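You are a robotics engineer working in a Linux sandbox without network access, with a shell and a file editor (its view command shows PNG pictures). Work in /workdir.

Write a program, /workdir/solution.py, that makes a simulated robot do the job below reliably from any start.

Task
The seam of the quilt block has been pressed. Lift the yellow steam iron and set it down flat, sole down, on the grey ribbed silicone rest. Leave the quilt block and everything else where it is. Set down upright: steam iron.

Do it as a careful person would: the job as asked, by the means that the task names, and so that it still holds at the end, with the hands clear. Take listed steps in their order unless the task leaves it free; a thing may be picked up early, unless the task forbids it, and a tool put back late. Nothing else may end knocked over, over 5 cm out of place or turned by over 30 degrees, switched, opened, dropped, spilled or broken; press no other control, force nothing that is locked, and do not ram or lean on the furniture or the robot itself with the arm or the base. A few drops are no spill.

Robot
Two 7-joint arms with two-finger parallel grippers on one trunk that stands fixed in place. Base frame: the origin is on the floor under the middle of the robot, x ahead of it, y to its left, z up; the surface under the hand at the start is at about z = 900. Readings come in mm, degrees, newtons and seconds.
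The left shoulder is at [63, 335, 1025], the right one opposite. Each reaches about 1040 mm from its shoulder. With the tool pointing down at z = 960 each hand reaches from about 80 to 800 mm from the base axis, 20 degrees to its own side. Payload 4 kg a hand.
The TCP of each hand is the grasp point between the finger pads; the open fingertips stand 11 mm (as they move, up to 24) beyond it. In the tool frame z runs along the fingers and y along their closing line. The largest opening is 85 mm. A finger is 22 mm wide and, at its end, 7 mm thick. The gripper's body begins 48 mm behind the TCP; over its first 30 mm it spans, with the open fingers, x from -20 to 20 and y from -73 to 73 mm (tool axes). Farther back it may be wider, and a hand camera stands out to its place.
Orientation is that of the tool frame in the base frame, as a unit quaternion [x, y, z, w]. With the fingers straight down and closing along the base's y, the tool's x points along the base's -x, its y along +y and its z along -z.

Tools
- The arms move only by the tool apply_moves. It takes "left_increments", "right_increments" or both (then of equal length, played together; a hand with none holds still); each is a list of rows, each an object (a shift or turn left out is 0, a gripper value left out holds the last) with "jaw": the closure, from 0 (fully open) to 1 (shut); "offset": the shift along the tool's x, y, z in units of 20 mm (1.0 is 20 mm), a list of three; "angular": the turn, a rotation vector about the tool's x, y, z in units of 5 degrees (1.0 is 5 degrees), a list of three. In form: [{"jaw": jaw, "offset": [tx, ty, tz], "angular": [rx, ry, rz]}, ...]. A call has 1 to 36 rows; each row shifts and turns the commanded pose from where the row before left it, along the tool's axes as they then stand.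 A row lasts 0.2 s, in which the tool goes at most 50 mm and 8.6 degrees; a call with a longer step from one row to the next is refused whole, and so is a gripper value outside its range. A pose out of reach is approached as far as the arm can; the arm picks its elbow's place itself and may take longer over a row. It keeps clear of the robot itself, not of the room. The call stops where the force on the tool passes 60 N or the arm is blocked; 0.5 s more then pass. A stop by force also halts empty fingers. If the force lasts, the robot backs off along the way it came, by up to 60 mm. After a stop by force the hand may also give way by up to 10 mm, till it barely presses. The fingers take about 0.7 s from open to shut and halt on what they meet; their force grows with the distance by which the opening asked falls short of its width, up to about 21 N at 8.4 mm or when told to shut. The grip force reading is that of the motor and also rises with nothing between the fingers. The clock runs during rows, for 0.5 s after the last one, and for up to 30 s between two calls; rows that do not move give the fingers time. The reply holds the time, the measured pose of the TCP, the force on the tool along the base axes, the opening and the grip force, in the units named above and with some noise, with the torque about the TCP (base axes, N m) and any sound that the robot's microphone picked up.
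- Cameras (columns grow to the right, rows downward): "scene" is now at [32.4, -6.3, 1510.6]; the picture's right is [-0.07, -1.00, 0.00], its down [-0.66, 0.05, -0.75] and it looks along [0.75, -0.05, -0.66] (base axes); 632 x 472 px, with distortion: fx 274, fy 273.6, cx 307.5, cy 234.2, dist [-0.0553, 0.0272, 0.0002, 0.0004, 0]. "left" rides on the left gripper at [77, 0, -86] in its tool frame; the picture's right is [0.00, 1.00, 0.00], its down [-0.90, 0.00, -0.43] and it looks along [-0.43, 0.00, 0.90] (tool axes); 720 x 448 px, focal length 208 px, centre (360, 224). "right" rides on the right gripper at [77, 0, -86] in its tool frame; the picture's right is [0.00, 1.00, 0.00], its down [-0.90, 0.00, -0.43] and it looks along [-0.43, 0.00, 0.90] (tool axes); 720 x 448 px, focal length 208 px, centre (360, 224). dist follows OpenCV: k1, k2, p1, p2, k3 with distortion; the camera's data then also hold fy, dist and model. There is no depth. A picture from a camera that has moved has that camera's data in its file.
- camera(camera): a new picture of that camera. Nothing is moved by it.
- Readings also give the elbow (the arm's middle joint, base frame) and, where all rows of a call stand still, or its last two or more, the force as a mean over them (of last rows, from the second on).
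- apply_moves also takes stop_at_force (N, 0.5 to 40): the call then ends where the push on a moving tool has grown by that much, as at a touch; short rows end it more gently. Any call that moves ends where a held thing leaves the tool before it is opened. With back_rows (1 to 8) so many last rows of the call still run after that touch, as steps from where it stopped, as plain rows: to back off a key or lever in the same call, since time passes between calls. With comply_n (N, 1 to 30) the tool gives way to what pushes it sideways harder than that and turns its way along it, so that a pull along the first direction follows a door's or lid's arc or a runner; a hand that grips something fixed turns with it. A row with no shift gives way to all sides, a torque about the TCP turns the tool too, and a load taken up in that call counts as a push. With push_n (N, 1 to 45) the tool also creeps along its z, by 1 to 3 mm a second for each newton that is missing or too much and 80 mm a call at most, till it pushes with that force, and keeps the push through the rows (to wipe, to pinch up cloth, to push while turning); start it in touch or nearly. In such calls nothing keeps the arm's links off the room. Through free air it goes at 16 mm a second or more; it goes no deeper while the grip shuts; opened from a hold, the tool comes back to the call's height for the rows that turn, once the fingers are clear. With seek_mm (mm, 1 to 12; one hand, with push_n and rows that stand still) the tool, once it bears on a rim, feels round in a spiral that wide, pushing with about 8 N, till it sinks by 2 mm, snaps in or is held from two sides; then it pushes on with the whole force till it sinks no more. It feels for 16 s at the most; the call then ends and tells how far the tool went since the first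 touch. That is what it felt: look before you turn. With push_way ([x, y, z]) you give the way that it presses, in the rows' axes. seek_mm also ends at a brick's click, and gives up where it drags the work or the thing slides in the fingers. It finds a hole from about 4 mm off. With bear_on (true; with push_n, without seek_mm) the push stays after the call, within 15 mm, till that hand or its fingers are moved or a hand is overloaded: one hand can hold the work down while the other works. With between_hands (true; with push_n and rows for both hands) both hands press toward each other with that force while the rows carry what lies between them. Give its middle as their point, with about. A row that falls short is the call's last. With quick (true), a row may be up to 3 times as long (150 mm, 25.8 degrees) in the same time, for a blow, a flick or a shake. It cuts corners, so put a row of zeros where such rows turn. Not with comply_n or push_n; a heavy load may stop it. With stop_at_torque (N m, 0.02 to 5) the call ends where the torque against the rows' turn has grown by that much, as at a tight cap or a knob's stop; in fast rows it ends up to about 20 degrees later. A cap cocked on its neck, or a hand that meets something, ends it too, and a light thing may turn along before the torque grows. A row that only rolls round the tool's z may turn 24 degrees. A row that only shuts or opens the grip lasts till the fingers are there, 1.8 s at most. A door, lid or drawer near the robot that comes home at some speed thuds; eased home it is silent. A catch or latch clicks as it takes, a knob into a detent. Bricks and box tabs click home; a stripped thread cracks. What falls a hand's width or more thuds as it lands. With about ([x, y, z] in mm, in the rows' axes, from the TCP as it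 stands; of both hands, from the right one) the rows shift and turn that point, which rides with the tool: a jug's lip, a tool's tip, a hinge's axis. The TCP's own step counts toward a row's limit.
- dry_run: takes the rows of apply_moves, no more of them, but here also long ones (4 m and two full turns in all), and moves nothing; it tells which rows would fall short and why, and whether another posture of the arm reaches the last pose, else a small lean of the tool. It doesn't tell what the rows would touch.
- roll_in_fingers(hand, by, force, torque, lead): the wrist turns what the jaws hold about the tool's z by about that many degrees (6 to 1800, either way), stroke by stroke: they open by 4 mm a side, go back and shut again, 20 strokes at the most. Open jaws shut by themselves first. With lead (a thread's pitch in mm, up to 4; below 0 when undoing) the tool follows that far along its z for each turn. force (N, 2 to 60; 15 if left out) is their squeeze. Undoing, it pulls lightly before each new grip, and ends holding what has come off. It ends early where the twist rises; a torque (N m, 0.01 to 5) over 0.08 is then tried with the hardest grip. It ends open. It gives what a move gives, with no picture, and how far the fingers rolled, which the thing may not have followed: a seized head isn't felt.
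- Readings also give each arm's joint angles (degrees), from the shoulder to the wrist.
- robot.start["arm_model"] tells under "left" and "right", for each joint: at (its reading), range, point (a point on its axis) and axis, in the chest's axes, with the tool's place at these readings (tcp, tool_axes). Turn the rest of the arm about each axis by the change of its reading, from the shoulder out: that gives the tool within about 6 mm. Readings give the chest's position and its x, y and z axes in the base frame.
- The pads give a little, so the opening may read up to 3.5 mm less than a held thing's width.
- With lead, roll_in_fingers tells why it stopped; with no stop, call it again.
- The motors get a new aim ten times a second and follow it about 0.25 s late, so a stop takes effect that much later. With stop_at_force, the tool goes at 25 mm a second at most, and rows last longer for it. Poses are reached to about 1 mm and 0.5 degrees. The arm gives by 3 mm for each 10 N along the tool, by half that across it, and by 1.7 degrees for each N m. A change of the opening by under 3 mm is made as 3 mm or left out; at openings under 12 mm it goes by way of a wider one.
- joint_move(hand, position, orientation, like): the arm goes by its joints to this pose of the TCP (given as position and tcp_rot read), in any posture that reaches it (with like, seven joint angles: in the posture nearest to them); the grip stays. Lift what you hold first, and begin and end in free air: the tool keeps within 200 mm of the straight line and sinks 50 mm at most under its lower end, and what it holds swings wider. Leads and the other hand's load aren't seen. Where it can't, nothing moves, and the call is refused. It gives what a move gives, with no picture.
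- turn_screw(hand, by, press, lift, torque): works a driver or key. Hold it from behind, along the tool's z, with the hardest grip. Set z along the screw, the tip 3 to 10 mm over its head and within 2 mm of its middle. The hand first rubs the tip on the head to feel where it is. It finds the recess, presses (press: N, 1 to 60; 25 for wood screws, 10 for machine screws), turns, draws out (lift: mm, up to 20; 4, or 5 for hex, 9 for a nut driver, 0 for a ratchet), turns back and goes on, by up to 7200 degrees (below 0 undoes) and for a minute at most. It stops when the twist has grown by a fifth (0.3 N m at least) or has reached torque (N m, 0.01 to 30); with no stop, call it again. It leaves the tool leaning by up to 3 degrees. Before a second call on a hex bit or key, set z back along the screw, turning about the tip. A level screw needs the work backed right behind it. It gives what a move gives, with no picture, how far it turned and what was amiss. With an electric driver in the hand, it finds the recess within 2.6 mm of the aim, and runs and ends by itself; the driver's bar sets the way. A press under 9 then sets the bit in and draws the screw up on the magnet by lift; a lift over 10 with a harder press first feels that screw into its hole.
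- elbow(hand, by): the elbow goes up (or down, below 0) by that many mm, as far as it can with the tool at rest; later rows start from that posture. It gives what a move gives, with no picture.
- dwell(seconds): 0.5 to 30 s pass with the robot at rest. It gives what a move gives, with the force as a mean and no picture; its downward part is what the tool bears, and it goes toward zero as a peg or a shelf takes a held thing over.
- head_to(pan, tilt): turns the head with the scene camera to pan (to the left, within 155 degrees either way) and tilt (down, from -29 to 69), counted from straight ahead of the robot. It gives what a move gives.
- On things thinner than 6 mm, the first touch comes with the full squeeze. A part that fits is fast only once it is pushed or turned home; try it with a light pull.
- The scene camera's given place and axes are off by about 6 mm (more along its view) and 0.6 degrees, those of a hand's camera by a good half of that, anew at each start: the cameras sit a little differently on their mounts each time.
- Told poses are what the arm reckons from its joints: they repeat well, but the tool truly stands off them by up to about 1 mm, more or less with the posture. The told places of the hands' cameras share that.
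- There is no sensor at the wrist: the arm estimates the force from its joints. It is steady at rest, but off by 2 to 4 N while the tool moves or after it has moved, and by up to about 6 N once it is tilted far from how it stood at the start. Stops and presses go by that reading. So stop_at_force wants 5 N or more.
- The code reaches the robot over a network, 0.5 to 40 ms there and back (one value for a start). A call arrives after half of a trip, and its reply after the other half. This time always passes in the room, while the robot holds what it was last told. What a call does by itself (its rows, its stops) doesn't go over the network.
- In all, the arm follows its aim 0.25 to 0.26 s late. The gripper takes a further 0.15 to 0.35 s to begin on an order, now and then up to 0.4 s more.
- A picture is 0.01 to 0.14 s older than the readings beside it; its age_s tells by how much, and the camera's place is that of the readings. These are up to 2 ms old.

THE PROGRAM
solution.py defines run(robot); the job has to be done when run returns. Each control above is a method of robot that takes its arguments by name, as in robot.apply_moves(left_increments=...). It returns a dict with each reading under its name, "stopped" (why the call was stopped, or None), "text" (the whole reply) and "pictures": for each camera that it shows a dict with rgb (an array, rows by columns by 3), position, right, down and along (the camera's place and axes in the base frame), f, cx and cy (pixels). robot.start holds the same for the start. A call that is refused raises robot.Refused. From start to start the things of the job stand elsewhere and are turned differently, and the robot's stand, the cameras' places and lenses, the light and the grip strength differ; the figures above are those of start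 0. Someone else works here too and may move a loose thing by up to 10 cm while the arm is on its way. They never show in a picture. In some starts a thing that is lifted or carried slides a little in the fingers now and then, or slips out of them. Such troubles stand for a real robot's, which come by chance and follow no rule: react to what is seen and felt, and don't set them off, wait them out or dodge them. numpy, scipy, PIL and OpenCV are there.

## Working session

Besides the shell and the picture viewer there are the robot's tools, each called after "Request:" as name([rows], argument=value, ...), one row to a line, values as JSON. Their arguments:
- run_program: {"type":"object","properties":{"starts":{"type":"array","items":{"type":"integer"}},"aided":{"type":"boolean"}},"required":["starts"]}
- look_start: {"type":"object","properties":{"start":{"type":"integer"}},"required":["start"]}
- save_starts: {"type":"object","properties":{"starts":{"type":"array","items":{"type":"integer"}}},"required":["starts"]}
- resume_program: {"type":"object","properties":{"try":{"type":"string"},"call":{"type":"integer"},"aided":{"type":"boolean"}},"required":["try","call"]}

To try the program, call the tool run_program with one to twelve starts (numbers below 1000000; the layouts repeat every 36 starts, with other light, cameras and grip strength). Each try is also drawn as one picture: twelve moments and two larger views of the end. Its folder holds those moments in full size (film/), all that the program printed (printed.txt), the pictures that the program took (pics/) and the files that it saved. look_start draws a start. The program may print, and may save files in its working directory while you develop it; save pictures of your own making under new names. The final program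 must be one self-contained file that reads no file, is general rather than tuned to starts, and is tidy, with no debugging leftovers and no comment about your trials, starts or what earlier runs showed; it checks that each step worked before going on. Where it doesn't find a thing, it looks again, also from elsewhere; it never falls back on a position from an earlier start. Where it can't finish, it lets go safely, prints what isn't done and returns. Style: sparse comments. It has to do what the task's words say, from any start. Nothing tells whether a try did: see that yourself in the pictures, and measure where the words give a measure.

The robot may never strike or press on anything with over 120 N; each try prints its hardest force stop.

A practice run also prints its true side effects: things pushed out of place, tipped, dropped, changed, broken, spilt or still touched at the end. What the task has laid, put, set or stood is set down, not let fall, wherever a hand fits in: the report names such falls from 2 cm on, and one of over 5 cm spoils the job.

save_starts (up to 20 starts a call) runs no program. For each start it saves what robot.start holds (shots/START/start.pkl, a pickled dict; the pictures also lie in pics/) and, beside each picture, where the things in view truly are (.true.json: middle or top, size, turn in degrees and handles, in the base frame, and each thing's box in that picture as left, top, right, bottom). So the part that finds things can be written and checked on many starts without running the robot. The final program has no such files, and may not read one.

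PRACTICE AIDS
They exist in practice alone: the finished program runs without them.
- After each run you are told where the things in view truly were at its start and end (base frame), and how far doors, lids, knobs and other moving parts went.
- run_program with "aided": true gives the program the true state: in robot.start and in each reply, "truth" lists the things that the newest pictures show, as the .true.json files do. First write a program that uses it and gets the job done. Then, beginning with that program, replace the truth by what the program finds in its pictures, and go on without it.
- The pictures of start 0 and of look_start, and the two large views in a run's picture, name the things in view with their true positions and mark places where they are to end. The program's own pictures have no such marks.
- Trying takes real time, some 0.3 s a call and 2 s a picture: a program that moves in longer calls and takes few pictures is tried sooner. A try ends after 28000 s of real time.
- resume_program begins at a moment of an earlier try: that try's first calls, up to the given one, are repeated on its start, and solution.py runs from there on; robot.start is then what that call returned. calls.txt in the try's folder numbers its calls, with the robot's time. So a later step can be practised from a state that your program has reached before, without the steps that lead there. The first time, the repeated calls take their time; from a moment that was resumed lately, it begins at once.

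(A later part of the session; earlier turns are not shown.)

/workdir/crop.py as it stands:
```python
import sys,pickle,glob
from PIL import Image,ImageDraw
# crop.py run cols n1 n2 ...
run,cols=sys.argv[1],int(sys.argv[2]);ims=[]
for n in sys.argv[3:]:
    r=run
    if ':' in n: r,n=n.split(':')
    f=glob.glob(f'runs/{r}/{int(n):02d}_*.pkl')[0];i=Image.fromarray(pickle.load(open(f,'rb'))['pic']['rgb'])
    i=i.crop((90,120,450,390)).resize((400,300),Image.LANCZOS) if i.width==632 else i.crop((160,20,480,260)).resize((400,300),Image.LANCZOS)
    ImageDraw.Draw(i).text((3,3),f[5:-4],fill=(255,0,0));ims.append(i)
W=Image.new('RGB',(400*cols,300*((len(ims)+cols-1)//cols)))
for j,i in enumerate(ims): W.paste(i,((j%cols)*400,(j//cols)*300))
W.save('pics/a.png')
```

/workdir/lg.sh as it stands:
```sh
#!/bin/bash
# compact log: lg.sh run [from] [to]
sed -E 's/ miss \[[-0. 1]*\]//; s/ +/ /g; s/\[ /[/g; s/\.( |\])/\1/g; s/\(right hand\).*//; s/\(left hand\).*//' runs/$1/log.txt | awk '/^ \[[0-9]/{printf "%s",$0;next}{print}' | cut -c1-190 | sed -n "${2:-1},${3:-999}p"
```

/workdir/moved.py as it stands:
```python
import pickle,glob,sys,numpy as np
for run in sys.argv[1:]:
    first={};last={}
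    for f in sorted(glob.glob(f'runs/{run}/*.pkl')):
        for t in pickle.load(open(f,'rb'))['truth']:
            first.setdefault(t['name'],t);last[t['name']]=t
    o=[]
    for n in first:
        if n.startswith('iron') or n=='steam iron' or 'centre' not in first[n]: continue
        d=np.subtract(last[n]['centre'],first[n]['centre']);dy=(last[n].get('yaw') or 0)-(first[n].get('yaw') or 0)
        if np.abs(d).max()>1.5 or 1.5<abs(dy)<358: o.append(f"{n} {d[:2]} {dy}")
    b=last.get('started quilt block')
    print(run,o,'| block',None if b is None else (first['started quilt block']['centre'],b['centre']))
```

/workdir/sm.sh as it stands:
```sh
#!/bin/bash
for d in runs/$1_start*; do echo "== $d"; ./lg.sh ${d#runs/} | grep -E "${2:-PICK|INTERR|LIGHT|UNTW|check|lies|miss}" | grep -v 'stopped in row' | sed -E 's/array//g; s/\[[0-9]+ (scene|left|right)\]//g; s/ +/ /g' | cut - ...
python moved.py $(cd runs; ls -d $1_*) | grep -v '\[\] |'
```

Request:
run_program(starts=[71,61,36,62,70,54,57,67], aided=true)

```text
start 71: the program ran to its end; ended at 109 s after 68 calls; force stops 0; side effects: none; picture: runs/024_start71/film.png
truly, at the start (base frame, mm): steam iron middle [891.0, -90.0, 997.0], turned 52.0 degrees; silicone iron rest middle [441.0, 184.0, 903.0], turned 15.0 degrees; iron cord middle [669.0, 215.0, 921.0]
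truly, at the end (base frame, mm): steam iron middle [433.0, 197.0, 977.0], turned -75.0 degrees; silicone iron rest middle [441.0, 184.0, 903.0], turned 15.0 degrees; iron heat dial middle [401.0, 317.0, 1053.0], turned to 0.0 degrees (shut 0.0, open 210.0); iron cord middle [534.0, 513.0, 919.0]; iron filler lid middle [456.0, 109.0, 1012.0], turned to -0.0 degrees (shut 0.0, open 88.0); iron steam button middle [450.0, 174.0, 1042.0], slid to -0.0 (shut 0.0, open 4.0); iron spray button middle [430.0, 168.0, 1042.0], slid to -0.0 (shut 0.0, open 4.0); sewn centre patches middle [883.0, -31.0, 926.0], its own corners [[849.0, -5.0, 926.0], [860.0, -68.0, 926.0], [917.0, -58.0, 926.0], [907.0, 5.0, 926.0]], 100% lying open; started quilt block middle [902.0, -41.0, 926.0], its own corners [[800.0, 32.0, 926.0], [829.0, -143.0, 926.0], [1004.0, -114.0, 930.0], [975.0, 61.0, 926.0]], 100% lying open; checked fabric strip middle [733.0, -332.0, 903.0], its own corners [[688.0, -301.0, 903.0], [688.0, -339.0, 903.0], [779.0, -360.0, 903.0], [778.0, -323.0, 903.0]], 100% lying open; flowered fabric strip middle [734.0, -337.0, 904.0], its own corners [[689.0, -307.0, 904.0], [690.0, -344.0, 904.0], [780.0, -365.0, 903.0], [779.0, -328.0, 903.0]], 100% lying open; dotted fabric strip middle [736.0, -340.0, 906.0], its own corners [[687.0, -317.0, 906.0], [692.0, -352.0, 903.0], [785.0, -363.0, 904.0], [779.0, -326.0, 903.0]], 100% lying open; sewn leaf patch middle [926.0, -25.0, 926.0], its own corners [[908.0, 5.0, 926.0], [918.0, -58.0, 926.0], [944.0, -54.0, 926.0], [933.0, 9.0, 926.0]], 100% lying open; iron plug middle [800.0, 558.0, 955.0], turned 0.0 degrees; pressing board middle [934.0, 40.0, 914.0], turned -91.0 degrees; leaf print cotton middle [816.0, 419.0, 912.0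], its own corners [[761.0, 376.0, 903.0], [787.0, 305.0, 905.0], [931.0, 403.0, 908.0], [818.0, 563.0, 900.0]], 52% lying open
truly, parts that move: thread tension dial turns from -90 (shut) to 90 (open) degrees: -0 at the start, -0 to -0 on the way, -0 at the end; iron heat dial turns from 0 (shut) to 210 (open) degrees: 0 at the start, 0 to 0 on the way, 0 at the end; iron steam button slides from 0 (shut) to 4 (open) mm: -0 at the start, -0 to -0 on the way, -0 at the end; iron spray button slides from 0 (shut) to 4 (open) mm: -0 at the start, -0 to -0 on the way, -0 at the end; iron filler lid turns from 0 (shut) to 88 (open) degrees: -0 at the start, -0 to -0 on the way, -0 at the end; bobbin cover slides from 0 (shut) to 45 (open) mm: 0 at the start, 0 to 0 on the way, 0 at the end
The iron stands flat on its rest.

start 61: the program ran to its end; ended at 142 s after 100 calls; force stops 0; side effects: none; picture: runs/024_start61/film.png
truly, at the start (base frame, mm): steam iron middle [791.0, -90.0, 997.0], turned 52.0 degrees; silicone iron rest middle [347.0, 210.0, 903.0], turned -21.0 degrees; iron cord middle [569.0, 215.0, 921.0]; checked fabric strip middle [633.0, -332.0, 903.0], its own corners [[588.0, -301.0, 903.0], [588.0, -339.0, 903.0], [679.0, -360.0, 903.0], [678.0, -323.0, 903.0]], 100% lying open; flowered fabric strip middle [634.0, -337.0, 904.0], its own corners [[589.0, -307.0, 904.0], [590.0, -344.0, 904.0], [680.0, -365.0, 903.0], [679.0, -328.0, 903.0]], 100% lying open; iron steam button middle [800.0, -62.0, 1063.0], slid to -0.0 (shut 0.0, open 4.0); dotted fabric strip middle [636.0, -340.0, 906.0], its own corners [[587.0, -317.0, 906.0], [592.0, -352.0, 903.0], [685.0, -363.0, 904.0], [679.0, -326.0, 903.0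]], 100% lying open
truly, at the end (base frame, mm): steam iron middle [354.0, 221.0, 977.0], turned -110.0 degrees; silicone iron rest middle [347.0, 210.0, 903.0], turned -21.0 degrees; iron heat dial middle [397.0, 337.0, 1053.0], turned to 0.0 degrees (shut 0.0, open 210.0); iron steam button middle [354.0, 191.0, 1042.0], slid to -0.0 (shut 0.0, open 4.0); iron spray button middle [335.0, 199.0, 1042.0], slid to -0.0 (shut 0.0, open 4.0); iron cord middle [532.0, 419.0, 922.0]; iron filler lid middle [322.0, 135.0, 1012.0], turned to -0.0 degrees (shut 0.0, open 88.0); leaf print cotton middle [716.0, 419.0, 912.0], its own corners [[661.0, 376.0, 903.0], [687.0, 305.0, 905.0], [831.0, 403.0, 908.0], [718.0, 563.0, 900.0]], 52% lying open; iron plug middle [700.0, 558.0, 955.0], turned 0.0 degrees
truly, parts that move: iron steam button slides from 0 (shut) to 4 (open) mm: -0 at the start, -0 to -0 on the way, -0 at the end; thread tension dial turns from -90 (shut) to 90 (open) degrees: -0 at the start, -0 to -0 on the way, -0 at the end; presser foot lever turns from 0 (shut) to 50 (open) degrees: 49.4 at the start, 49.4 to 49.4 on the way, 49.4 at the end; iron heat dial turns from 0 (shut) to 210 (open) degrees: 0 at the start, 0 to 0 on the way, 0 at the end; iron spray button slides from 0 (shut) to 4 (open) mm: -0 at the start, -0 to -0 on the way, -0 at the end; iron filler lid turns from 0 (shut) to 88 (open) degrees: -0 at the start, -0 to -0 on the way, -0 at the end; bobbin cover slides from 0 (shut) to 45 (open) mm: 0 at the start, 0 to 0 on the way, 0 at the end
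The iron stands flat on its rest.

start 36: the program ran to its end; ended at 110 s after 71 calls; force stops 0; side effects: none; picture: runs/024_start36/film.png
truly, at the start (base frame, mm): steam iron middle [891.0, -90.0, 997.0], turned 52.0 degrees; silicone iron rest middle [493.0, 36.0, 903.0], turned -173.0 degrees; iron heat dial middle [814.0, -187.0, 1073.0], turned to 0.0 degrees (shut 0.0, open 210.0); iron cord middle [669.0, 215.0, 921.0]; checked fabric strip middle [733.0, -332.0, 903.0], its own corners [[688.0, -301.0, 903.0], [688.0, -339.0, 903.0], [779.0, -360.0, 903.0], [778.0, -323.0, 903.0]], 100% lying open; flowered fabric strip middle [735.0, -337.0, 904.0], its own corners [[689.0, -307.0, 904.0], [690.0, -344.0, 904.0], [780.0, -365.0, 903.0], [779.0, -328.0, 903.0]], 100% lying open; dotted fabric strip middle [736.0, -340.0, 906.0], its own corners [[687.0, -316.0, 906.0], [693.0, -352.0, 903.0], [785.0, -363.0, 904.0], [779.0, -326.0, 903.0]], 100% lying open; pale dotted fabric strip middle [733.0, -417.0, 903.0], its own corners [[680.0, -383.0, 903.0], [678.0, -420.0, 903.0], [787.0, -448.0, 903.0], [788.0, -411.0, 903.0]], 100% lying open; pale flowered fabric strip middle [735.0, -421.0, 904.0], its own corners [[678.0, -394.0, 904.0], [681.0, -431.0, 903.0], [792.0, -445.0, 903.0], [789.0, -408.0, 903.0]], 100% lying open
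truly, at the end (base frame, mm): steam iron middle [487.0, 50.0, 977.0], turned -83.0 degrees; silicone iron rest middle [493.0, 36.0, 903.0], turned -173.0 degrees; iron heat dial middle [471.0, 173.0, 1053.0], turned to 0.0 degrees (shut 0.0, open 210.0); iron filler lid middle [499.0, -41.0, 1012.0], turned to -0.0 degrees (shut 0.0, open 88.0); iron cord middle [572.0, 437.0, 918.0]; checked fabric strip middle [733.0, -332.0, 903.0], its own corners [[688.0, -301.0, 903.0], [688.0, -339.0, 903.0], [779.0, -360.0, 903.0], [778.0, -323.0, 903.0]], 100% lying open; iron steam button middle [501.0, 24.0, 1042.0], slid to -0.0 (shut 0.0, open 4.0); flowered fabric strip middle [735.0, -337.0, 904.0], its own corners [[689.0, -307.0, 904.0], [690.0, -344.0, 904.0], [780.0, -365.0, 903.0], [779.0, -328.0, 903.0]], 100% lying open; dotted fabric strip middle [736.0, -340.0, 906.0], its own corners [[687.0, -316.0, 906.0], [693.0, -352.0, 903.0], [785.0, -363.0, 904.0], [779.0, -326.0, 903.0]], 100% lying open; iron spray button middle [480.0, 22.0, 1042.0], slid to -0.0 (shut 0.0, open 4.0); pale dotted fabric strip middle [733.0, -417.0, 903.0], its own corners [[680.0, -383.0, 903.0], [678.0, -420.0, 903.0], [787.0, -448.0, 903.0], [788.0, -411.0, 903.0]], 100% lying open; pale flowered fabric strip middle [735.0, -421.0, 904.0], its own corners [[678.0, -394.0, 904.0], [681.0, -431.0, 903.0], [792.0, -445.0, 903.0], [789.0, -408.0, 903.0]], 100% lying open; plain fabric strip middle [736.0, -425.0, 905.0], its own corners [[678.0, -401.0, 907.0], [682.0, -436.0, 903.0], [794.0, -448.0, 903.0], [790.0, -411.0, 904.0]], 100% lying open; leaf print cotton middle [816.0, 419.0, 912.0], its own corners [[761.0, 376.0, 903.0], [787.0, 305.0, 905.0], [931.0, 403.0, 908.0], [818.0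, 563.0, 900.0]], 52% lying open; dark striped fabric strip middle [733.0, -501.0, 903.0], its own corners [[666.0, -467.0, 903.0], [665.0, -504.0, 903.0], [800.0, -532.0, 904.0], [801.0, -495.0, 904.0]], 100% lying open; iron plug middle [800.0, 558.0, 955.0], turned 0.0 degrees
truly, parts that move: iron heat dial turns from 0 (shut) to 210 (open) degrees: 0 at the start, 0 to 0 on the way, 0 at the end; thread tension dial turns from -90 (shut) to 90 (open) degrees: -0 at the start, -0 to -0 on the way, -0 at the end; iron steam button slides from 0 (shut) to 4 (open) mm: -0 at the start, -0 to -0 on the way, -0 at the end; iron filler lid turns from 0 (shut) to 88 (open) degrees: -0 at the start, -0 to -0 on the way, -0 at the end; bobbin cover slides from 0 (shut) to 45 (open) mm: 0 at the start, 0 to 0 on the way, 0 at the end; iron spray button slides from 0 (shut) to 4 (open) mm: -0 at the start, -0 to -0 on the way, -0 at the end
The iron stands flat on its rest.

start 62: the program ran to its end; ended at 127 s after 90 calls; force stops 0; side effects: none; picture: runs/024_start62/film.png
truly, at the start (base frame, mm): steam iron middle [791.0, -40.0, 997.0], turned 52.0 degrees; silicone iron rest middle [376.0, 259.0, 903.0], turned 11.0 degrees; iron cord middle [569.0, 265.0, 921.0]; iron heat dial middle [714.0, -137.0, 1073.0], turned to 0.0 degrees (shut 0.0, open 210.0); checked fabric strip middle [633.0, -282.0, 903.0], its own corners [[588.0, -251.0, 903.0], [588.0, -289.0, 903.0], [679.0, -310.0, 903.0], [678.0, -273.0, 903.0]], 100% lying open; flowered fabric strip middle [634.0, -287.0, 904.0], its own corners [[589.0, -257.0, 904.0], [590.0, -294.0, 904.0], [680.0, -315.0, 903.0], [679.0, -278.0, 903.0]], 100% lying open; dotted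 fabric strip middle [636.0, -290.0, 906.0], its own corners [[587.0, -267.0, 906.0], [592.0, -302.0, 903.0], [685.0, -313.0, 904.0], [679.0, -276.0, 903.0]], 100% lying open
truly, at the end (base frame, mm): steam iron middle [369.0, 272.0, 977.0], turned -79.0 degrees; silicone iron rest middle [376.0, 259.0, 903.0], turned 11.0 degrees; iron heat dial middle [346.0, 394.0, 1053.0], turned to 0.0 degrees (shut 0.0, open 210.0); iron cord middle [504.0, 494.0, 921.0]; iron filler lid middle [386.0, 182.0, 1012.0], turned to -0.0 degrees (shut 0.0, open 88.0); iron steam button middle [384.0, 247.0, 1042.0], slid to -0.0 (shut 0.0, open 4.0); iron spray button middle [364.0, 243.0, 1042.0], slid to -0.0 (shut 0.0, open 4.0); sewn centre patches middle [783.0, 19.0, 926.0], its own corners [[749.0, 45.0, 926.0], [760.0, -18.0, 926.0], [817.0, -8.0, 926.0], [807.0, 55.0, 926.0]], 100% lying open; iron plug middle [700.0, 608.0, 955.0], turned 0.0 degrees; started quilt block middle [802.0, 9.0, 926.0], its own corners [[700.0, 82.0, 926.0], [729.0, -93.0, 926.0], [904.0, -64.0, 930.0], [875.0, 111.0, 926.0]], 100% lying open; sewn leaf patch middle [826.0, 25.0, 926.0], its own corners [[808.0, 55.0, 926.0], [818.0, -8.0, 926.0], [844.0, -4.0, 926.0], [833.0, 59.0, 926.0]], 100% lying open; checked fabric strip middle [633.0, -282.0, 903.0], its own corners [[588.0, -251.0, 903.0], [588.0, -289.0, 903.0], [679.0, -310.0, 903.0], [678.0, -273.0, 903.0]], 100% lying open; leaf print cotton middle [716.0, 469.0, 912.0], its own corners [[661.0, 426.0, 903.0], [687.0, 355.0, 905.0], [831.0, 453.0, 908.0], [718.0, 613.0, 900.0]], 52% lying open; flowered fabric strip middle [634.0, -287.0, 904.0], its own corners [[589.0, -257.0, 904.0], [590.0, -294.0, 904.0], [680.0, -315.0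, 903.0], [679.0, -278.0, 903.0]], 100% lying open; dotted fabric strip middle [636.0, -290.0, 906.0], its own corners [[587.0, -267.0, 906.0], [592.0, -302.0, 903.0], [685.0, -313.0, 904.0], [679.0, -276.0, 903.0]], 100% lying open; pressing board middle [834.0, 90.0, 914.0], turned -91.0 degrees
truly, parts that move: iron heat dial turns from 0 (shut) to 210 (open) degrees: 0 at the start, 0 to 0 on the way, 0 at the end; thread tension dial turns from -90 (shut) to 90 (open) degrees: -0 at the start, -0 to -0 on the way, -0 at the end; presser foot lever turns from 0 (shut) to 50 (open) degrees: 49.4 at the start, 49.4 to 49.4 on the way, 49.4 at the end; iron steam button slides from 0 (shut) to 4 (open) mm: -0 at the start, -0 to -0 on the way, -0 at the end; iron spray button slides from 0 (shut) to 4 (open) mm: -0 at the start, -0 to -0 on the way, -0 at the end; iron filler lid turns from 0 (shut) to 88 (open) degrees: -0 at the start, -0 to -0 on the way, -0 at the end; bobbin cover slides from 0 (shut) to 45 (open) mm: 0 at the start, 0 to 0 on the way, 0 at the end; needle bar slides from 0 (shut) to 24 (open) mm: 0.1 at the start, 0.1 to 0.1 on the way, 0.1 at the end
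The iron stands flat on its rest.

start 70: the program ran to its end; ended at 105 s after 65 calls; force stops 0; side effects: none; picture: runs/024_start70/film.png
truly, at the start (base frame, mm): steam iron middle [891.0, -40.0, 997.0], turned 52.0 degrees; silicone iron rest middle [484.0, 195.0, 903.0], turned -11.0 degrees; iron cord middle [669.0, 265.0, 921.0]; iron heat dial middle [814.0, -137.0, 1073.0], turned to 0.0 degrees (shut 0.0, open 210.0); checked fabric strip middle [733.0, -282.0, 903.0], its own corners [[688.0, -251.0, 903.0], [688.0, -289.0, 903.0], [779.0, -310.0, 903.0], [778.0, -273.0, 903.0]], 100% lying open; flowered fabric strip middle [734.0, -287.0, 904.0], its own corners [[689.0, -257.0, 904.0], [690.0, -294.0, 904.0], [780.0, -315.0, 903.0], [779.0, -278.0, 903.0]], 100% lying open; dotted fabric strip middle [736.0, -290.0, 906.0], its own corners [[687.0, -267.0, 906.0], [692.0, -302.0, 903.0], [785.0, -313.0, 904.0], [779.0, -276.0, 903.0]], 100% lying open; pale dotted fabric strip middle [733.0, -367.0, 903.0], its own corners [[679.0, -333.0, 903.0], [678.0, -370.0, 903.0], [787.0, -399.0, 903.0], [788.0, -361.0, 903.0]], 100% lying open; pale flowered fabric strip middle [735.0, -371.0, 904.0], its own corners [[677.0, -344.0, 904.0], [681.0, -381.0, 903.0], [792.0, -396.0, 903.0], [789.0, -358.0, 903.0]], 100% lying open; plain fabric strip middle [736.0, -375.0, 905.0], its own corners [[678.0, -351.0, 907.0], [682.0, -386.0, 903.0], [794.0, -398.0, 903.0], [790.0, -361.0, 904.0]], 100% lying open
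truly, at the end (base frame, mm): steam iron middle [475.0, 202.0, 977.0], turned -100.0 degrees; silicone iron rest middle [484.0, 195.0, 903.0], turned -10.0 degrees; iron heat dial middle [497.0, 324.0, 1053.0], turned to 0.0 degrees (shut 0.0, open 210.0); iron cord middle [631.0, 441.0, 922.0]; iron filler lid middle [458.0, 112.0, 1012.0], turned to -0.0 degrees (shut 0.0, open 88.0); iron steam button middle [480.0, 173.0, 1042.0], slid to -0.0 (shut 0.0, open 4.0); iron spray button middle [459.0, 177.0, 1042.0], slid to -0.0 (shut 0.0, open 4.0); leaf print cotton middle [816.0, 469.0, 912.0], its own corners [[761.0, 426.0, 903.0], [787.0, 355.0, 905.0], [931.0, 453.0, 908.0], [818.0, 613.0, 900.0]], 52% lying open; iron plug middle [800.0, 608.0, 955.0], turned 0.0 degrees; checked fabric strip middle [733.0, -282.0, 903.0], its own corners [[688.0, -251.0, 903.0], [688.0, -289.0, 903.0], [779.0, -310.0, 903.0], [778.0, -273.0, 903.0]], 100% lying open; flowered fabric strip middle [734.0, -287.0, 904.0], its own corners [[689.0, -257.0, 904.0], [690.0, -294.0, 904.0], [780.0, -315.0, 903.0], [779.0, -278.0, 903.0]], 100% lying open; dotted fabric strip middle [736.0, -290.0, 906.0], its own corners [[687.0, -267.0, 906.0], [692.0, -302.0, 903.0], [785.0, -313.0, 904.0], [779.0, -276.0, 903.0]], 100% lying open; pale dotted fabric strip middle [733.0, -367.0, 903.0], its own corners [[679.0, -333.0, 903.0], [678.0, -370.0, 903.0], [787.0, -399.0, 903.0], [788.0, -361.0, 903.0]], 100% lying open; pale flowered fabric strip middle [735.0, -371.0, 904.0], its own corners [[677.0, -344.0, 904.0], [681.0, -381.0, 903.0], [792.0, -396.0, 903.0], [789.0, -358.0, 903.0]], 100% lying open; plain fabric strip middle [736.0, -375.0, 905.0], its own corners [[678.0, -351.0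, 907.0], [682.0, -386.0, 903.0], [794.0, -398.0, 903.0], [790.0, -361.0, 904.0]], 100% lying open; sewn centre patches middle [883.0, 19.0, 926.0], its own corners [[849.0, 45.0, 926.0], [860.0, -18.0, 926.0], [917.0, -8.0, 926.0], [907.0, 55.0, 926.0]], 100% lying open
truly, parts that move: iron heat dial turns from 0 (shut) to 210 (open) degrees: 0 at the start, 0 to 0 on the way, 0 at the end; thread tension dial turns from -90 (shut) to 90 (open) degrees: -0 at the start, -0 to -0 on the way, -0 at the end; iron steam button slides from 0 (shut) to 4 (open) mm: -0 at the start, -0 to -0 on the way, -0 at the end; iron spray button slides from 0 (shut) to 4 (open) mm: -0 at the start, -0 to -0 on the way, -0 at the end; iron filler lid turns from 0 (shut) to 88 (open) degrees: -0 at the start, -0 to -0 on the way, -0 at the end; bobbin cover slides from 0 (shut) to 45 (open) mm: 0 at the start, 0 to 0 on the way, 0 at the end
The iron stands flat on its rest.

start 54: the program ran to its end; ended at 131 s after 94 calls; force stops 0; side effects: none; picture: runs/024_start54/film.png
truly, at the start (base frame, mm): steam iron middle [841.0, -90.0, 997.0], turned 52.0 degrees; silicone iron rest middle [462.0, 257.0, 903.0], turned -10.0 degrees; iron heat dial middle [764.0, -187.0, 1073.0], turned to 0.0 degrees (shut 0.0, open 210.0); iron cord middle [619.0, 215.0, 921.0]; checked fabric strip middle [683.0, -332.0, 903.0], its own corners [[638.0, -301.0, 903.0], [638.0, -339.0, 903.0], [729.0, -360.0, 903.0], [728.0, -323.0, 903.0]], 100% lying open; flowered fabric strip middle [685.0, -337.0, 904.0], its own corners [[639.0, -307.0, 904.0], [640.0, -344.0, 904.0], [730.0, -365.0, 903.0], [729.0, -328.0, 903.0]], 100% lying open; dotted fabric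 strip middle [686.0, -340.0, 906.0], its own corners [[637.0, -316.0, 906.0], [643.0, -352.0, 903.0], [735.0, -363.0, 904.0], [729.0, -326.0, 903.0]], 100% lying open; iron steam button middle [850.0, -62.0, 1063.0], slid to -0.0 (shut 0.0, open 4.0); pale dotted fabric strip middle [683.0, -417.0, 903.0], its own corners [[630.0, -383.0, 903.0], [628.0, -420.0, 903.0], [737.0, -448.0, 903.0], [738.0, -411.0, 903.0]], 100% lying open; pale flowered fabric strip middle [685.0, -421.0, 904.0], its own corners [[628.0, -394.0, 904.0], [631.0, -431.0, 903.0], [742.0, -445.0, 903.0], [739.0, -408.0, 903.0]], 100% lying open; plain fabric strip middle [686.0, -425.0, 905.0], its own corners [[628.0, -401.0, 907.0], [632.0, -436.0, 903.0], [744.0, -448.0, 903.0], [740.0, -411.0, 904.0]], 100% lying open
truly, at the end (base frame, mm): steam iron middle [462.0, 266.0, 977.0], turned -100.0 degrees; silicone iron rest middle [462.0, 257.0, 903.0], turned -10.0 degrees; iron heat dial middle [483.0, 388.0, 1053.0], turned to 0.0 degrees (shut 0.0, open 210.0); iron steam button middle [468.0, 238.0, 1042.0], slid to -0.0 (shut 0.0, open 4.0); iron spray button middle [447.0, 241.0, 1042.0], slid to -0.0 (shut 0.0, open 4.0); iron filler lid middle [446.0, 176.0, 1012.0], turned to -0.0 degrees (shut 0.0, open 88.0); iron cord middle [650.0, 442.0, 919.0]; iron plug middle [750.0, 558.0, 955.0], turned 0.0 degrees; leaf print cotton middle [785.0, 455.0, 910.0], its own corners [[741.0, 408.0, 903.0], [785.0, 347.0, 906.0], [898.0, 451.0, 910.0], [775.0, 569.0, 900.0]], 51% lying open; sewn centre patches middle [833.0, -31.0, 926.0], its own corners [[799.0, -5.0, 926.0], [810.0, -67.0, 926.0], [867.0, -58.0, 926.0], [857.0, 5.0, 926.0]], 100% lying open; started quilt block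 middle [852.0, -41.0, 926.0], its own corners [[750.0, 33.0, 926.0], [779.0, -143.0, 926.0], [954.0, -114.0, 930.0], [925.0, 62.0, 926.0]], 100% lying open; checked fabric strip middle [683.0, -332.0, 903.0], its own corners [[638.0, -301.0, 903.0], [638.0, -339.0, 903.0], [729.0, -360.0, 903.0], [728.0, -323.0, 903.0]], 100% lying open; flowered fabric strip middle [685.0, -337.0, 904.0], its own corners [[639.0, -307.0, 904.0], [640.0, -344.0, 904.0], [730.0, -365.0, 903.0], [729.0, -328.0, 903.0]], 100% lying open; dotted fabric strip middle [686.0, -340.0, 906.0], its own corners [[637.0, -316.0, 906.0], [643.0, -352.0, 903.0], [735.0, -363.0, 904.0], [729.0, -326.0, 903.0]], 100% lying open; sewn leaf patch middle [876.0, -24.0, 926.0], its own corners [[858.0, 5.0, 926.0], [868.0, -58.0, 926.0], [894.0, -54.0, 926.0], [883.0, 9.0, 926.0]], 100% lying open
truly, parts that move: iron heat dial turns from 0 (shut) to 210 (open) degrees: 0 at the start, 0 to 0 on the way, 0 at the end; iron steam button slides from 0 (shut) to 4 (open) mm: -0 at the start, -0 to -0 on the way, -0 at the end; thread tension dial turns from -90 (shut) to 90 (open) degrees: -0 at the start, -0 to -0 on the way, -0 at the end; iron filler lid turns from 0 (shut) to 88 (open) degrees: -0 at the start, -0 to -0 on the way, -0 at the end; bobbin cover slides from 0 (shut) to 45 (open) mm: 0 at the start, 0 to 0 on the way, 0 at the end; iron spray button slides from 0 (shut) to 4 (open) mm: -0 at the start, -0 to -0 on the way, -0 at the end
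The iron stands flat on its rest.

start 57: the program ran to its end; ended at 118 s after 76 calls; force stops 0; side effects: none; picture: runs/024_start57/film.png
truly, at the start (base frame, mm): steam iron middle [891.0, -90.0, 997.0], turned 52.0 degrees; silicone iron rest middle [475.0, 211.0, 903.0], turned -13.0 degrees; iron heat dial middle [814.0, -187.0, 1073.0], turned to 0.0 degrees (shut 0.0, open 210.0); iron cord middle [669.0, 215.0, 921.0]; checked fabric strip middle [733.0, -332.0, 903.0], its own corners [[688.0, -301.0, 903.0], [688.0, -339.0, 903.0], [779.0, -360.0, 903.0], [778.0, -323.0, 903.0]], 100% lying open; flowered fabric strip middle [734.0, -337.0, 904.0], its own corners [[689.0, -307.0, 904.0], [690.0, -344.0, 904.0], [780.0, -365.0, 903.0], [779.0, -328.0, 903.0]], 100% lying open; dotted fabric strip middle [736.0, -340.0, 906.0], its own corners [[687.0, -317.0, 906.0], [692.0, -352.0, 903.0], [785.0, -363.0, 904.0], [779.0, -326.0, 903.0]], 100% lying open
truly, at the end (base frame, mm): steam iron middle [476.0, 226.0, 977.0], turned -103.0 degrees; silicone iron rest middle [475.0, 211.0, 903.0], turned -13.0 degrees; iron heat dial middle [504.0, 347.0, 1053.0], turned to 0.0 degrees (shut 0.0, open 210.0); iron steam button middle [480.0, 197.0, 1042.0], slid to -0.0 (shut 0.0, open 4.0); iron cord middle [633.0, 425.0, 921.0]; iron spray button middle [459.0, 202.0, 1042.0], slid to -0.0 (shut 0.0, open 4.0); iron filler lid middle [455.0, 137.0, 1012.0], turned to -0.0 degrees (shut 0.0, open 88.0); iron plug middle [800.0, 558.0, 955.0], turned 0.0 degrees; leaf print cotton middle [816.0, 419.0, 912.0], its own corners [[761.0, 376.0, 903.0], [787.0, 305.0, 905.0], [931.0, 403.0, 908.0], [818.0, 563.0, 900.0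]], 52% lying open; checked fabric strip middle [733.0, -332.0, 903.0], its own corners [[688.0, -301.0, 903.0], [688.0, -339.0, 903.0], [779.0, -360.0, 903.0], [778.0, -323.0, 903.0]], 100% lying open; flowered fabric strip middle [734.0, -337.0, 904.0], its own corners [[689.0, -307.0, 904.0], [690.0, -344.0, 904.0], [780.0, -365.0, 903.0], [779.0, -328.0, 903.0]], 100% lying open; dotted fabric strip middle [736.0, -340.0, 906.0], its own corners [[687.0, -317.0, 906.0], [692.0, -352.0, 903.0], [785.0, -363.0, 904.0], [779.0, -326.0, 903.0]], 100% lying open; sewn centre patches middle [883.0, -31.0, 926.0], its own corners [[849.0, -5.0, 926.0], [860.0, -68.0, 926.0], [917.0, -58.0, 926.0], [907.0, 5.0, 926.0]], 100% lying open
truly, parts that move: iron heat dial turns from 0 (shut) to 210 (open) degrees: 0 at the start, 0 to 0 on the way, 0 at the end; thread tension dial turns from -90 (shut) to 90 (open) degrees: -0 at the start, -0 to -0 on the way, -0 at the end; iron steam button slides from 0 (shut) to 4 (open) mm: -0 at the start, -0 to -0 on the way, -0 at the end; iron filler lid turns from 0 (shut) to 88 (open) degrees: -0 at the start, -0 to -0 on the way, -0 at the end; bobbin cover slides from 0 (shut) to 45 (open) mm: 0 at the start, 0 to 0 on the way, 0 at the end; iron spray button slides from 0 (shut) to 4 (open) mm: -0 at the start, -0 to -0 on the way, -0 at the end
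The iron stands flat on its rest.

start 67: the program ran to its end; ended at 97 s after 61 calls; force stops 0; side effects: none; picture: runs/024_start67/film.png
truly, at the start (base frame, mm): steam iron middle [791.0, -140.0, 997.0], turned 52.0 degrees; silicone iron rest middle [355.0, 145.0, 903.0], turned -143.0 degrees; iron heat dial middle [714.0, -237.0, 1073.0], turned to 0.0 degrees (shut 0.0, open 210.0); iron cord middle [569.0, 165.0, 921.0]; checked fabric strip middle [633.0, -382.0, 903.0], its own corners [[588.0, -351.0, 903.0], [588.0, -389.0, 903.0], [679.0, -410.0, 903.0], [678.0, -373.0, 903.0]], 100% lying open; flowered fabric strip middle [634.0, -387.0, 904.0], its own corners [[589.0, -357.0, 904.0], [590.0, -394.0, 904.0], [680.0, -415.0, 903.0], [679.0, -378.0, 903.0]], 100% lying open; dotted fabric strip middle [636.0, -390.0, 906.0], its own corners [[587.0, -367.0, 906.0], [592.0, -402.0, 903.0], [685.0, -413.0, 904.0], [679.0, -376.0, 903.0]], 100% lying open; iron steam button middle [800.0, -112.0, 1063.0], slid to -0.0 (shut 0.0, open 4.0); pale dotted fabric strip middle [633.0, -467.0, 903.0], its own corners [[579.0, -433.0, 903.0], [578.0, -470.0, 903.0], [687.0, -499.0, 903.0], [688.0, -461.0, 903.0]], 100% lying open; pale flowered fabric strip middle [635.0, -471.0, 904.0], its own corners [[577.0, -444.0, 904.0], [581.0, -481.0, 903.0], [692.0, -496.0, 903.0], [689.0, -458.0, 903.0]], 100% lying open; plain fabric strip middle [636.0, -475.0, 905.0], its own corners [[578.0, -451.0, 907.0], [582.0, -486.0, 903.0], [694.0, -498.0, 903.0], [690.0, -461.0, 904.0]], 100% lying open; iron spray button middle [816.0, -125.0, 1063.0], slid to -0.0 (shut 0.0, open 4.0); sewn centre patches middle [783.0, -81.0, 926.0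], its own corners [[749.0, -55.0, 926.0], [760.0, -118.0, 926.0], [817.0, -108.0, 926.0], [807.0, -45.0, 926.0]], 100% lying open
truly, at the end (base frame, mm): steam iron middle [346.0, 154.0, 977.0], turned -53.0 degrees; silicone iron rest middle [355.0, 145.0, 903.0], turned -143.0 degrees; iron heat dial middle [271.0, 253.0, 1053.0], turned to 0.0 degrees (shut 0.0, open 210.0); iron filler lid middle [402.0, 82.0, 1012.0], turned to -0.0 degrees (shut 0.0, open 88.0); iron steam button middle [371.0, 139.0, 1042.0], slid to -0.0 (shut 0.0, open 4.0); sewn centre patches middle [783.0, -81.0, 926.0], its own corners [[749.0, -55.0, 926.0], [760.0, -118.0, 926.0], [817.0, -108.0, 926.0], [807.0, -45.0, 926.0]], 100% lying open; iron cord middle [425.0, 482.0, 917.0]; iron spray button middle [354.0, 126.0, 1042.0], slid to -0.0 (shut 0.0, open 4.0); started quilt block middle [802.0, -91.0, 926.0], its own corners [[700.0, -18.0, 926.0], [729.0, -193.0, 926.0], [904.0, -164.0, 930.0], [875.0, 11.0, 926.0]], 100% lying open; sewn leaf patch middle [826.0, -75.0, 926.0], its own corners [[808.0, -45.0, 926.0], [818.0, -108.0, 926.0], [844.0, -104.0, 926.0], [833.0, -41.0, 926.0]], 100% lying open; pressing board middle [834.0, -10.0, 914.0], turned -91.0 degrees; checked fabric strip middle [633.0, -382.0, 903.0], its own corners [[588.0, -351.0, 903.0], [588.0, -389.0, 903.0], [679.0, -410.0, 903.0], [678.0, -373.0, 903.0]], 100% lying open; flowered fabric strip middle [634.0, -387.0, 904.0], its own corners [[589.0, -357.0, 904.0], [590.0, -394.0, 904.0], [680.0, -415.0, 903.0], [679.0, -378.0, 903.0]], 100% lying open; dotted fabric strip middle [636.0, -390.0, 906.0], its own corners [[587.0, -367.0, 906.0], [592.0, -402.0, 903.0], [685.0, -413.0, 904.0], [679.0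, -376.0, 903.0]], 100% lying open
truly, parts that move: iron heat dial turns from 0 (shut) to 210 (open) degrees: 0 at the start, 0 to 0 on the way, 0 at the end; iron steam button slides from 0 (shut) to 4 (open) mm: -0 at the start, -0 to -0 on the way, -0 at the end; iron spray button slides from 0 (shut) to 4 (open) mm: -0 at the start, -0 to -0 on the way, -0 at the end; thread tension dial turns from -90 (shut) to 90 (open) degrees: -0 at the start, -0 to -0 on the way, -0 at the end; presser foot lever turns from 0 (shut) to 50 (open) degrees: 49.4 at the start, 49.4 to 49.4 on the way, 49.4 at the end; needle bar slides from 0 (shut) to 24 (open) mm: 0.1 at the start, 0.1 to 0.1 on the way, 0.1 at the end; bobbin cover slides from 0 (shut) to 45 (open) mm: 0 at the start, 0 to 0 on the way, 0 at the end; iron filler lid turns from 0 (shut) to 88 (open) degrees: -0 at the start, -0 to -0 on the way, -0 at the end
The iron stands flat on its rest.
```

```bash
cd /workdir; ./sm.sh 024; cat ends.py; python ends.py $(cd runs; ls -d 024_*)
```

```text
== runs/024_start36
PICK right [878 -107 1047 52 29 24]
INTERRUPTED [590 -266 1084 -96 -10 0] 33.5
PICK right [594 -261 1023 -96 -12 -2]
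 lies 1 7 resterr [-4.5 4.5 -0.4]
check -1.7 -3.3 [0.5 0.1 0.7]
== runs/024_start54
PICK right [828 -102 1048 52 29 9]
 lies 1 4 resterr [-3.7 5 -0.4]
PICK left [453 230 1026 -100 4 -0]
 lies 0 1 resterr [-2 -1.6 -0.4]
check 0.8 -1.5 [0.4 0.3 0.5]
== runs/024_start57
PICK right [880 -106 1048 52 30 24]
 LIGHT [-0.2, 1.6, -7.6] [746 -105 1069 52 30 25]
INTERRUPTED [746 -105 1069 52 30 25] 34.3
PICK right [756 -104 1049 51 29 -0]
 lies 4 3 resterr [-0.9 3.5 -0.3]
check -4.5 -2.8 [0.3 0.3 0.5]
== runs/024_start61
PICK right [782 -105 1049 52 29 0]
 lies 5 1 resterr [2.9 4.6 -0.2]
check -3.9 2.9 [16.1 -0.1 0.3]
PICK left [361 243 1028 -95 9 0]
 lies 2 1 resterr [3 0.3 0.2]
check -0.2 1.8 [0.4 0.2 -0 ]
== runs/024_start62
PICK right [780 -58 1050 52 29 -0]
INTERRUPTED [492 -218 1085 -96 -15 -0] 33.6
PICK right [489 -218 1024 -96 -16 -1]
 LIGHT [2.1, 0.7, -8.1] [369 290 1047 -80 -29 -2]
 lies 3 0 resterr [-2.4 0.1 -0.2]
check -3.2 -3.6 [0.5 0.5 0.6]
== runs/024_start67
PICK right [782 -155 1051 52 29 -0]
 lies 2 0 resterr [-0.4 -0.6 0.3]
check -1.0 -0.5 [-0 0.2 0.4]
== runs/024_start70
PICK right [881 -57 1047 52 30 29]
 lies 0 6 resterr [-7.5 0 -0.4]
check 5.1 -9.7 [0.1 0.3 0.3]
== runs/024_start71
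PICK right [879 -105 1047 52 29 22]
 lies 4 5 resterr [-2.3 4.6 -0.6]
check -3.1 -2.7 [0.1 0.4 0.5]
024_start36 ['sewn centre patches [-2.  1.] 0', 'started quilt block [-2.  2.] 0'] | block ([902.0, -41.0, 926.0], [900.0, -39.0, 926.0])
024_start54 ['leaf print cotton [19. 36.] 0'] | block ([852.0, -41.0, 926.0], [852.0, -41.0, 926.0])
import sys,pickle,glob
from PIL import Image,ImageDraw
ims=[]
for r in sys.argv[1:]:
    fs=sorted(glob.glob(f'runs/{r}/*_scene.pkl'),key=lambda f:int(f.split('/')[-1].split('_')[0]))
    i=Image.fromarray(pickle.load(open(fs[-1],'rb'))['pic']['rgb']).crop((30,110,390,380)).resize((432,324),Image.LANCZOS)
    ImageDraw.Draw(i).text((3,3),r,fill=(255,0,0));ims.append(i)
cols=3
W=Image.new('RGB',(432*cols,324*((len(ims)+cols-1)//cols)))
for j,i in enumerate(ims): W.paste(i,((j%cols)*432,(j//cols)*324))
W.save('pics/a.png')
```

View /workdir/pics/a.png

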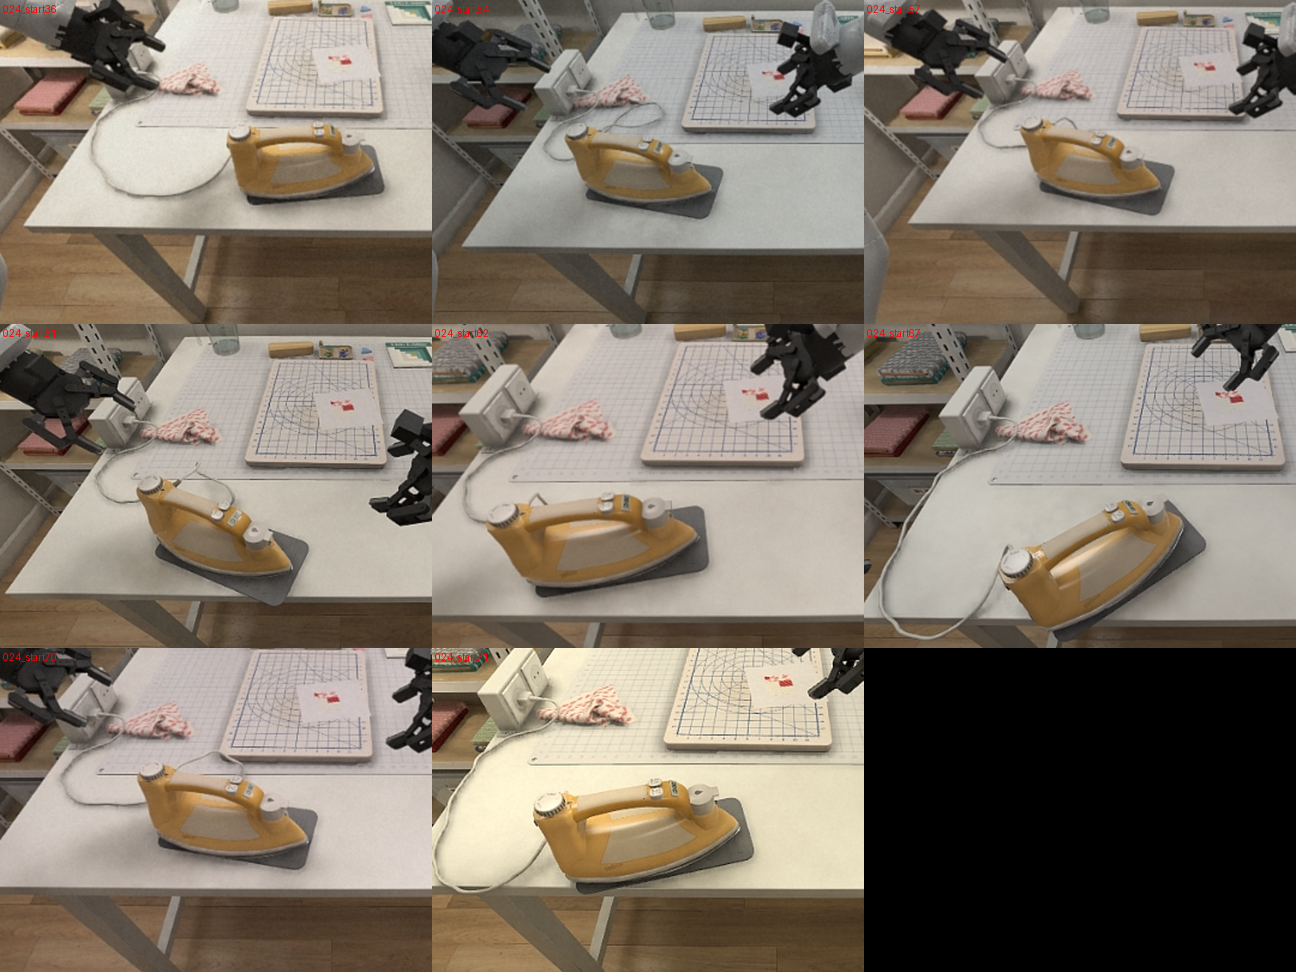

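```bash
cd /workdir; python - <<'E'
import pickle,glob
for f in sorted(glob.glob('runs/024_start54/*.pkl')):
    d={t['name']:t for t in pickle.load(open(f,'rb'))['truth']}
    print(f[-12:],d['steam iron']['centre'],d.get('leaf print cotton',{}).get('centre'),end=' | ')
E
echo; ./lg.sh 024_start54 | grep -E 'move|PICK' | cut -c1-80 | tail -22; python crop.py 024_start54 4 7 9 11 13 14 18 20 22 23 24 26 27
```

```text
01_scene.pkl [841.0, -90.0, 997.0] [766.0, 419.0, 912.0] | 02_scene.pkl [841.0, -90.0, 997.0] [766.0, 419.0, 912.0] | 03_right.pkl [841.0, -90.0, 997.0] [766.0, 419.0, 912.0] | 04_right.pkl [841.0, -90.0, 997.0] [766.0, 419.0, 912.0] | 05_scene.pkl [544.0, -279.0, 1036.0] [766.0, 419.0, 912.0] | 06_right.pkl [544.0, -279.0, 1036.0] [766.0, 419.0, 912.0] | 07_scene.pkl [544.0, -279.0, 1036.0] [766.0, 419.0, 912.0] | /08_left.pkl [544.0, -279.0, 1036.0] [766.0, 419.0, 912.0] | 09_scene.pkl [542.0, -282.0, 1036.0] [766.0, 419.0, 912.0] | 10_right.pkl [542.0, -282.0, 1037.0] [766.0, 419.0, 912.0] | 11_scene.pkl [453.0, 220.0, 988.0] [772.0, 425.0, 911.0] | 12_right.pkl [453.0, 220.0, 988.0] [772.0, 425.0, 911.0] | 13_scene.pkl [453.0, 220.0, 988.0] [772.0, 425.0, 911.0] | /14_left.pkl [453.0, 220.0, 988.0] [772.0, 425.0, 911.0] | 15_right.pkl [449.0, 211.0, 977.0] [772.0, 425.0, 911.0] | /16_left.pkl [449.0, 211.0, 977.0] [772.0, 425.0, 911.0] | /17_left.pkl [449.0, 211.0, 977.0] [772.0, 425.0, 911.0] | 18_scene.pkl [538.0, 211.0, 1009.0] [781.0, 442.0, 912.0] | /19_left.pkl [538.0, 211.0, 1009.0] [781.0, 442.0, 912.0] | 20_scene.pkl [539.0, 211.0, 1010.0] [781.0, 442.0, 912.0] | 21_right.pkl [539.0, 211.0, 1010.0] [781.0, 442.0, 912.0] | 22_scene.pkl [463.0, 268.0, 990.0] [785.0, 455.0, 910.0] | /23_left.pkl [463.0, 268.0, 990.0] [785.0, 455.0, 910.0] | 24_scene.pkl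 [463.0, 268.0, 990.0] [785.0, 455.0, 910.0] | 25_right.pkl [463.0, 268.0, 990.0] [785.0, 455.0, 910.0] | /26_left.pkl [462.0, 266.0, 977.0] [785.0, 455.0, 910.0] | 27_scene.pkl [462.0, 266.0, 977.0] [785.0, 455.0, 910.0] | 28_scene.pkl [462.0, 266.0, 977.0] [785.0, 455.0, 910.0] | /29_left.pkl [462.0, 266.0, 977.0] [785.0, 455.0, 910.0] | 30_right.pkl [462.0, 266.0, 977.0] [785.0, 455.0, 910.0] | 
 move right 25.4 [828 -102 1048 52 29 10] F [-1.0, 0.1, 0.4] w 85.3 q [12 55 1] 
 move right 32.0 [719 -103 1070 52 29 9] F [-1.8, 0.4, -15.6] w 33.1 q [15 34 1]
 move right 51.0 [540 -263 1086 -96 -12 -0] F [-0.9, 1.6, -15.9] w 33.1 q [23 24
 move right 51.7 [540 -262 1085 -96 -12 0] F [-1.5, 0.4, -15.1] w 33.1 q [23 24 
 move right 55.7 [540 -262 1085 -96 -39 0] F [-0.4, 0.0, -15.3] w 33.6 q [4 25 3
 move right 75.6 [454 244 1035 -99 -28 6] F [-1.2, -0.1, -13.4] w 33.6 q [60 42 
 move right 77.4 [452 238 1037 -99 -24 6] F [-0.5, 1.9, -15.8] w 33.6 q [60 43 3
 move right 80.2 [452 239 1022 -99 -24 6] miss [0 1 31 -0 -0 0] F [-0.2, 1.4, -1
 move right 84.7 [453 204 1089 -99 -24 6] F [1.3, 0.9, -0.3] w 85.3 q [58 39 30]
 move right 95.4 [497 -29 1150 80 45 15] F [-1.0, 1.5, -1.3] w 85.3 q [13 7 -3] 
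 move left 97.7 [453 239 1170 -100 -0 0] F [-1.9, 0.7, -0.7] w 85.3 q [12 13 -1]
 move left 98.6 [453 239 1127 -100 4 -1] F [-0.7, -0.4, -0.6] w 85.3 q [9 11 -1]
PICK left [453 230 1026 -100 4 -0]
 move left 100.0 [453 234 1085 -100 3 0] F [-2.6, 0.0, 0.1] w 85.3 q [10 13 -1] 
 move left 102.8 [454 230 1026 -100 4 0] F [-1.4, 1.4, 0.0] w 85.3 q [10 15 -2] 
 move left 106.6 [454 230 1048 -100 4 -0] F [-0.9, -0.2, -14.8] w 33.6 q [9 14 -
 move left 109.2 [540 230 1059 -96 4 -0] F [-1.7, 1.1, -15.4] w 33.6 q [10 25 1]
 move left 116.0 [465 285 1042 -100 5 -0] F [-0.3, -0.5, -14.3] w 33.6 q [2 14 -
 move left 118.8 [466 285 1044 -100 7 -0] F [-1.1, 0.4, -15.1] w 33.6 q [1 15 -0
 move left 121.2 [465 286 1028 -100 7 -0] miss [-0 1 37 -0 0 0] F [-0.9, 1.1, -1
 move left 124.4 [466 295 1107 -100 7 -0] F [-1.5, 0.4, -0.3] w 85.3 q [-1 13 -0
 move left 127.0 [510 445 1149 -101 45 -15] F [-2.9, 0.7, -0.5] w 85.3 q [-38 34
```

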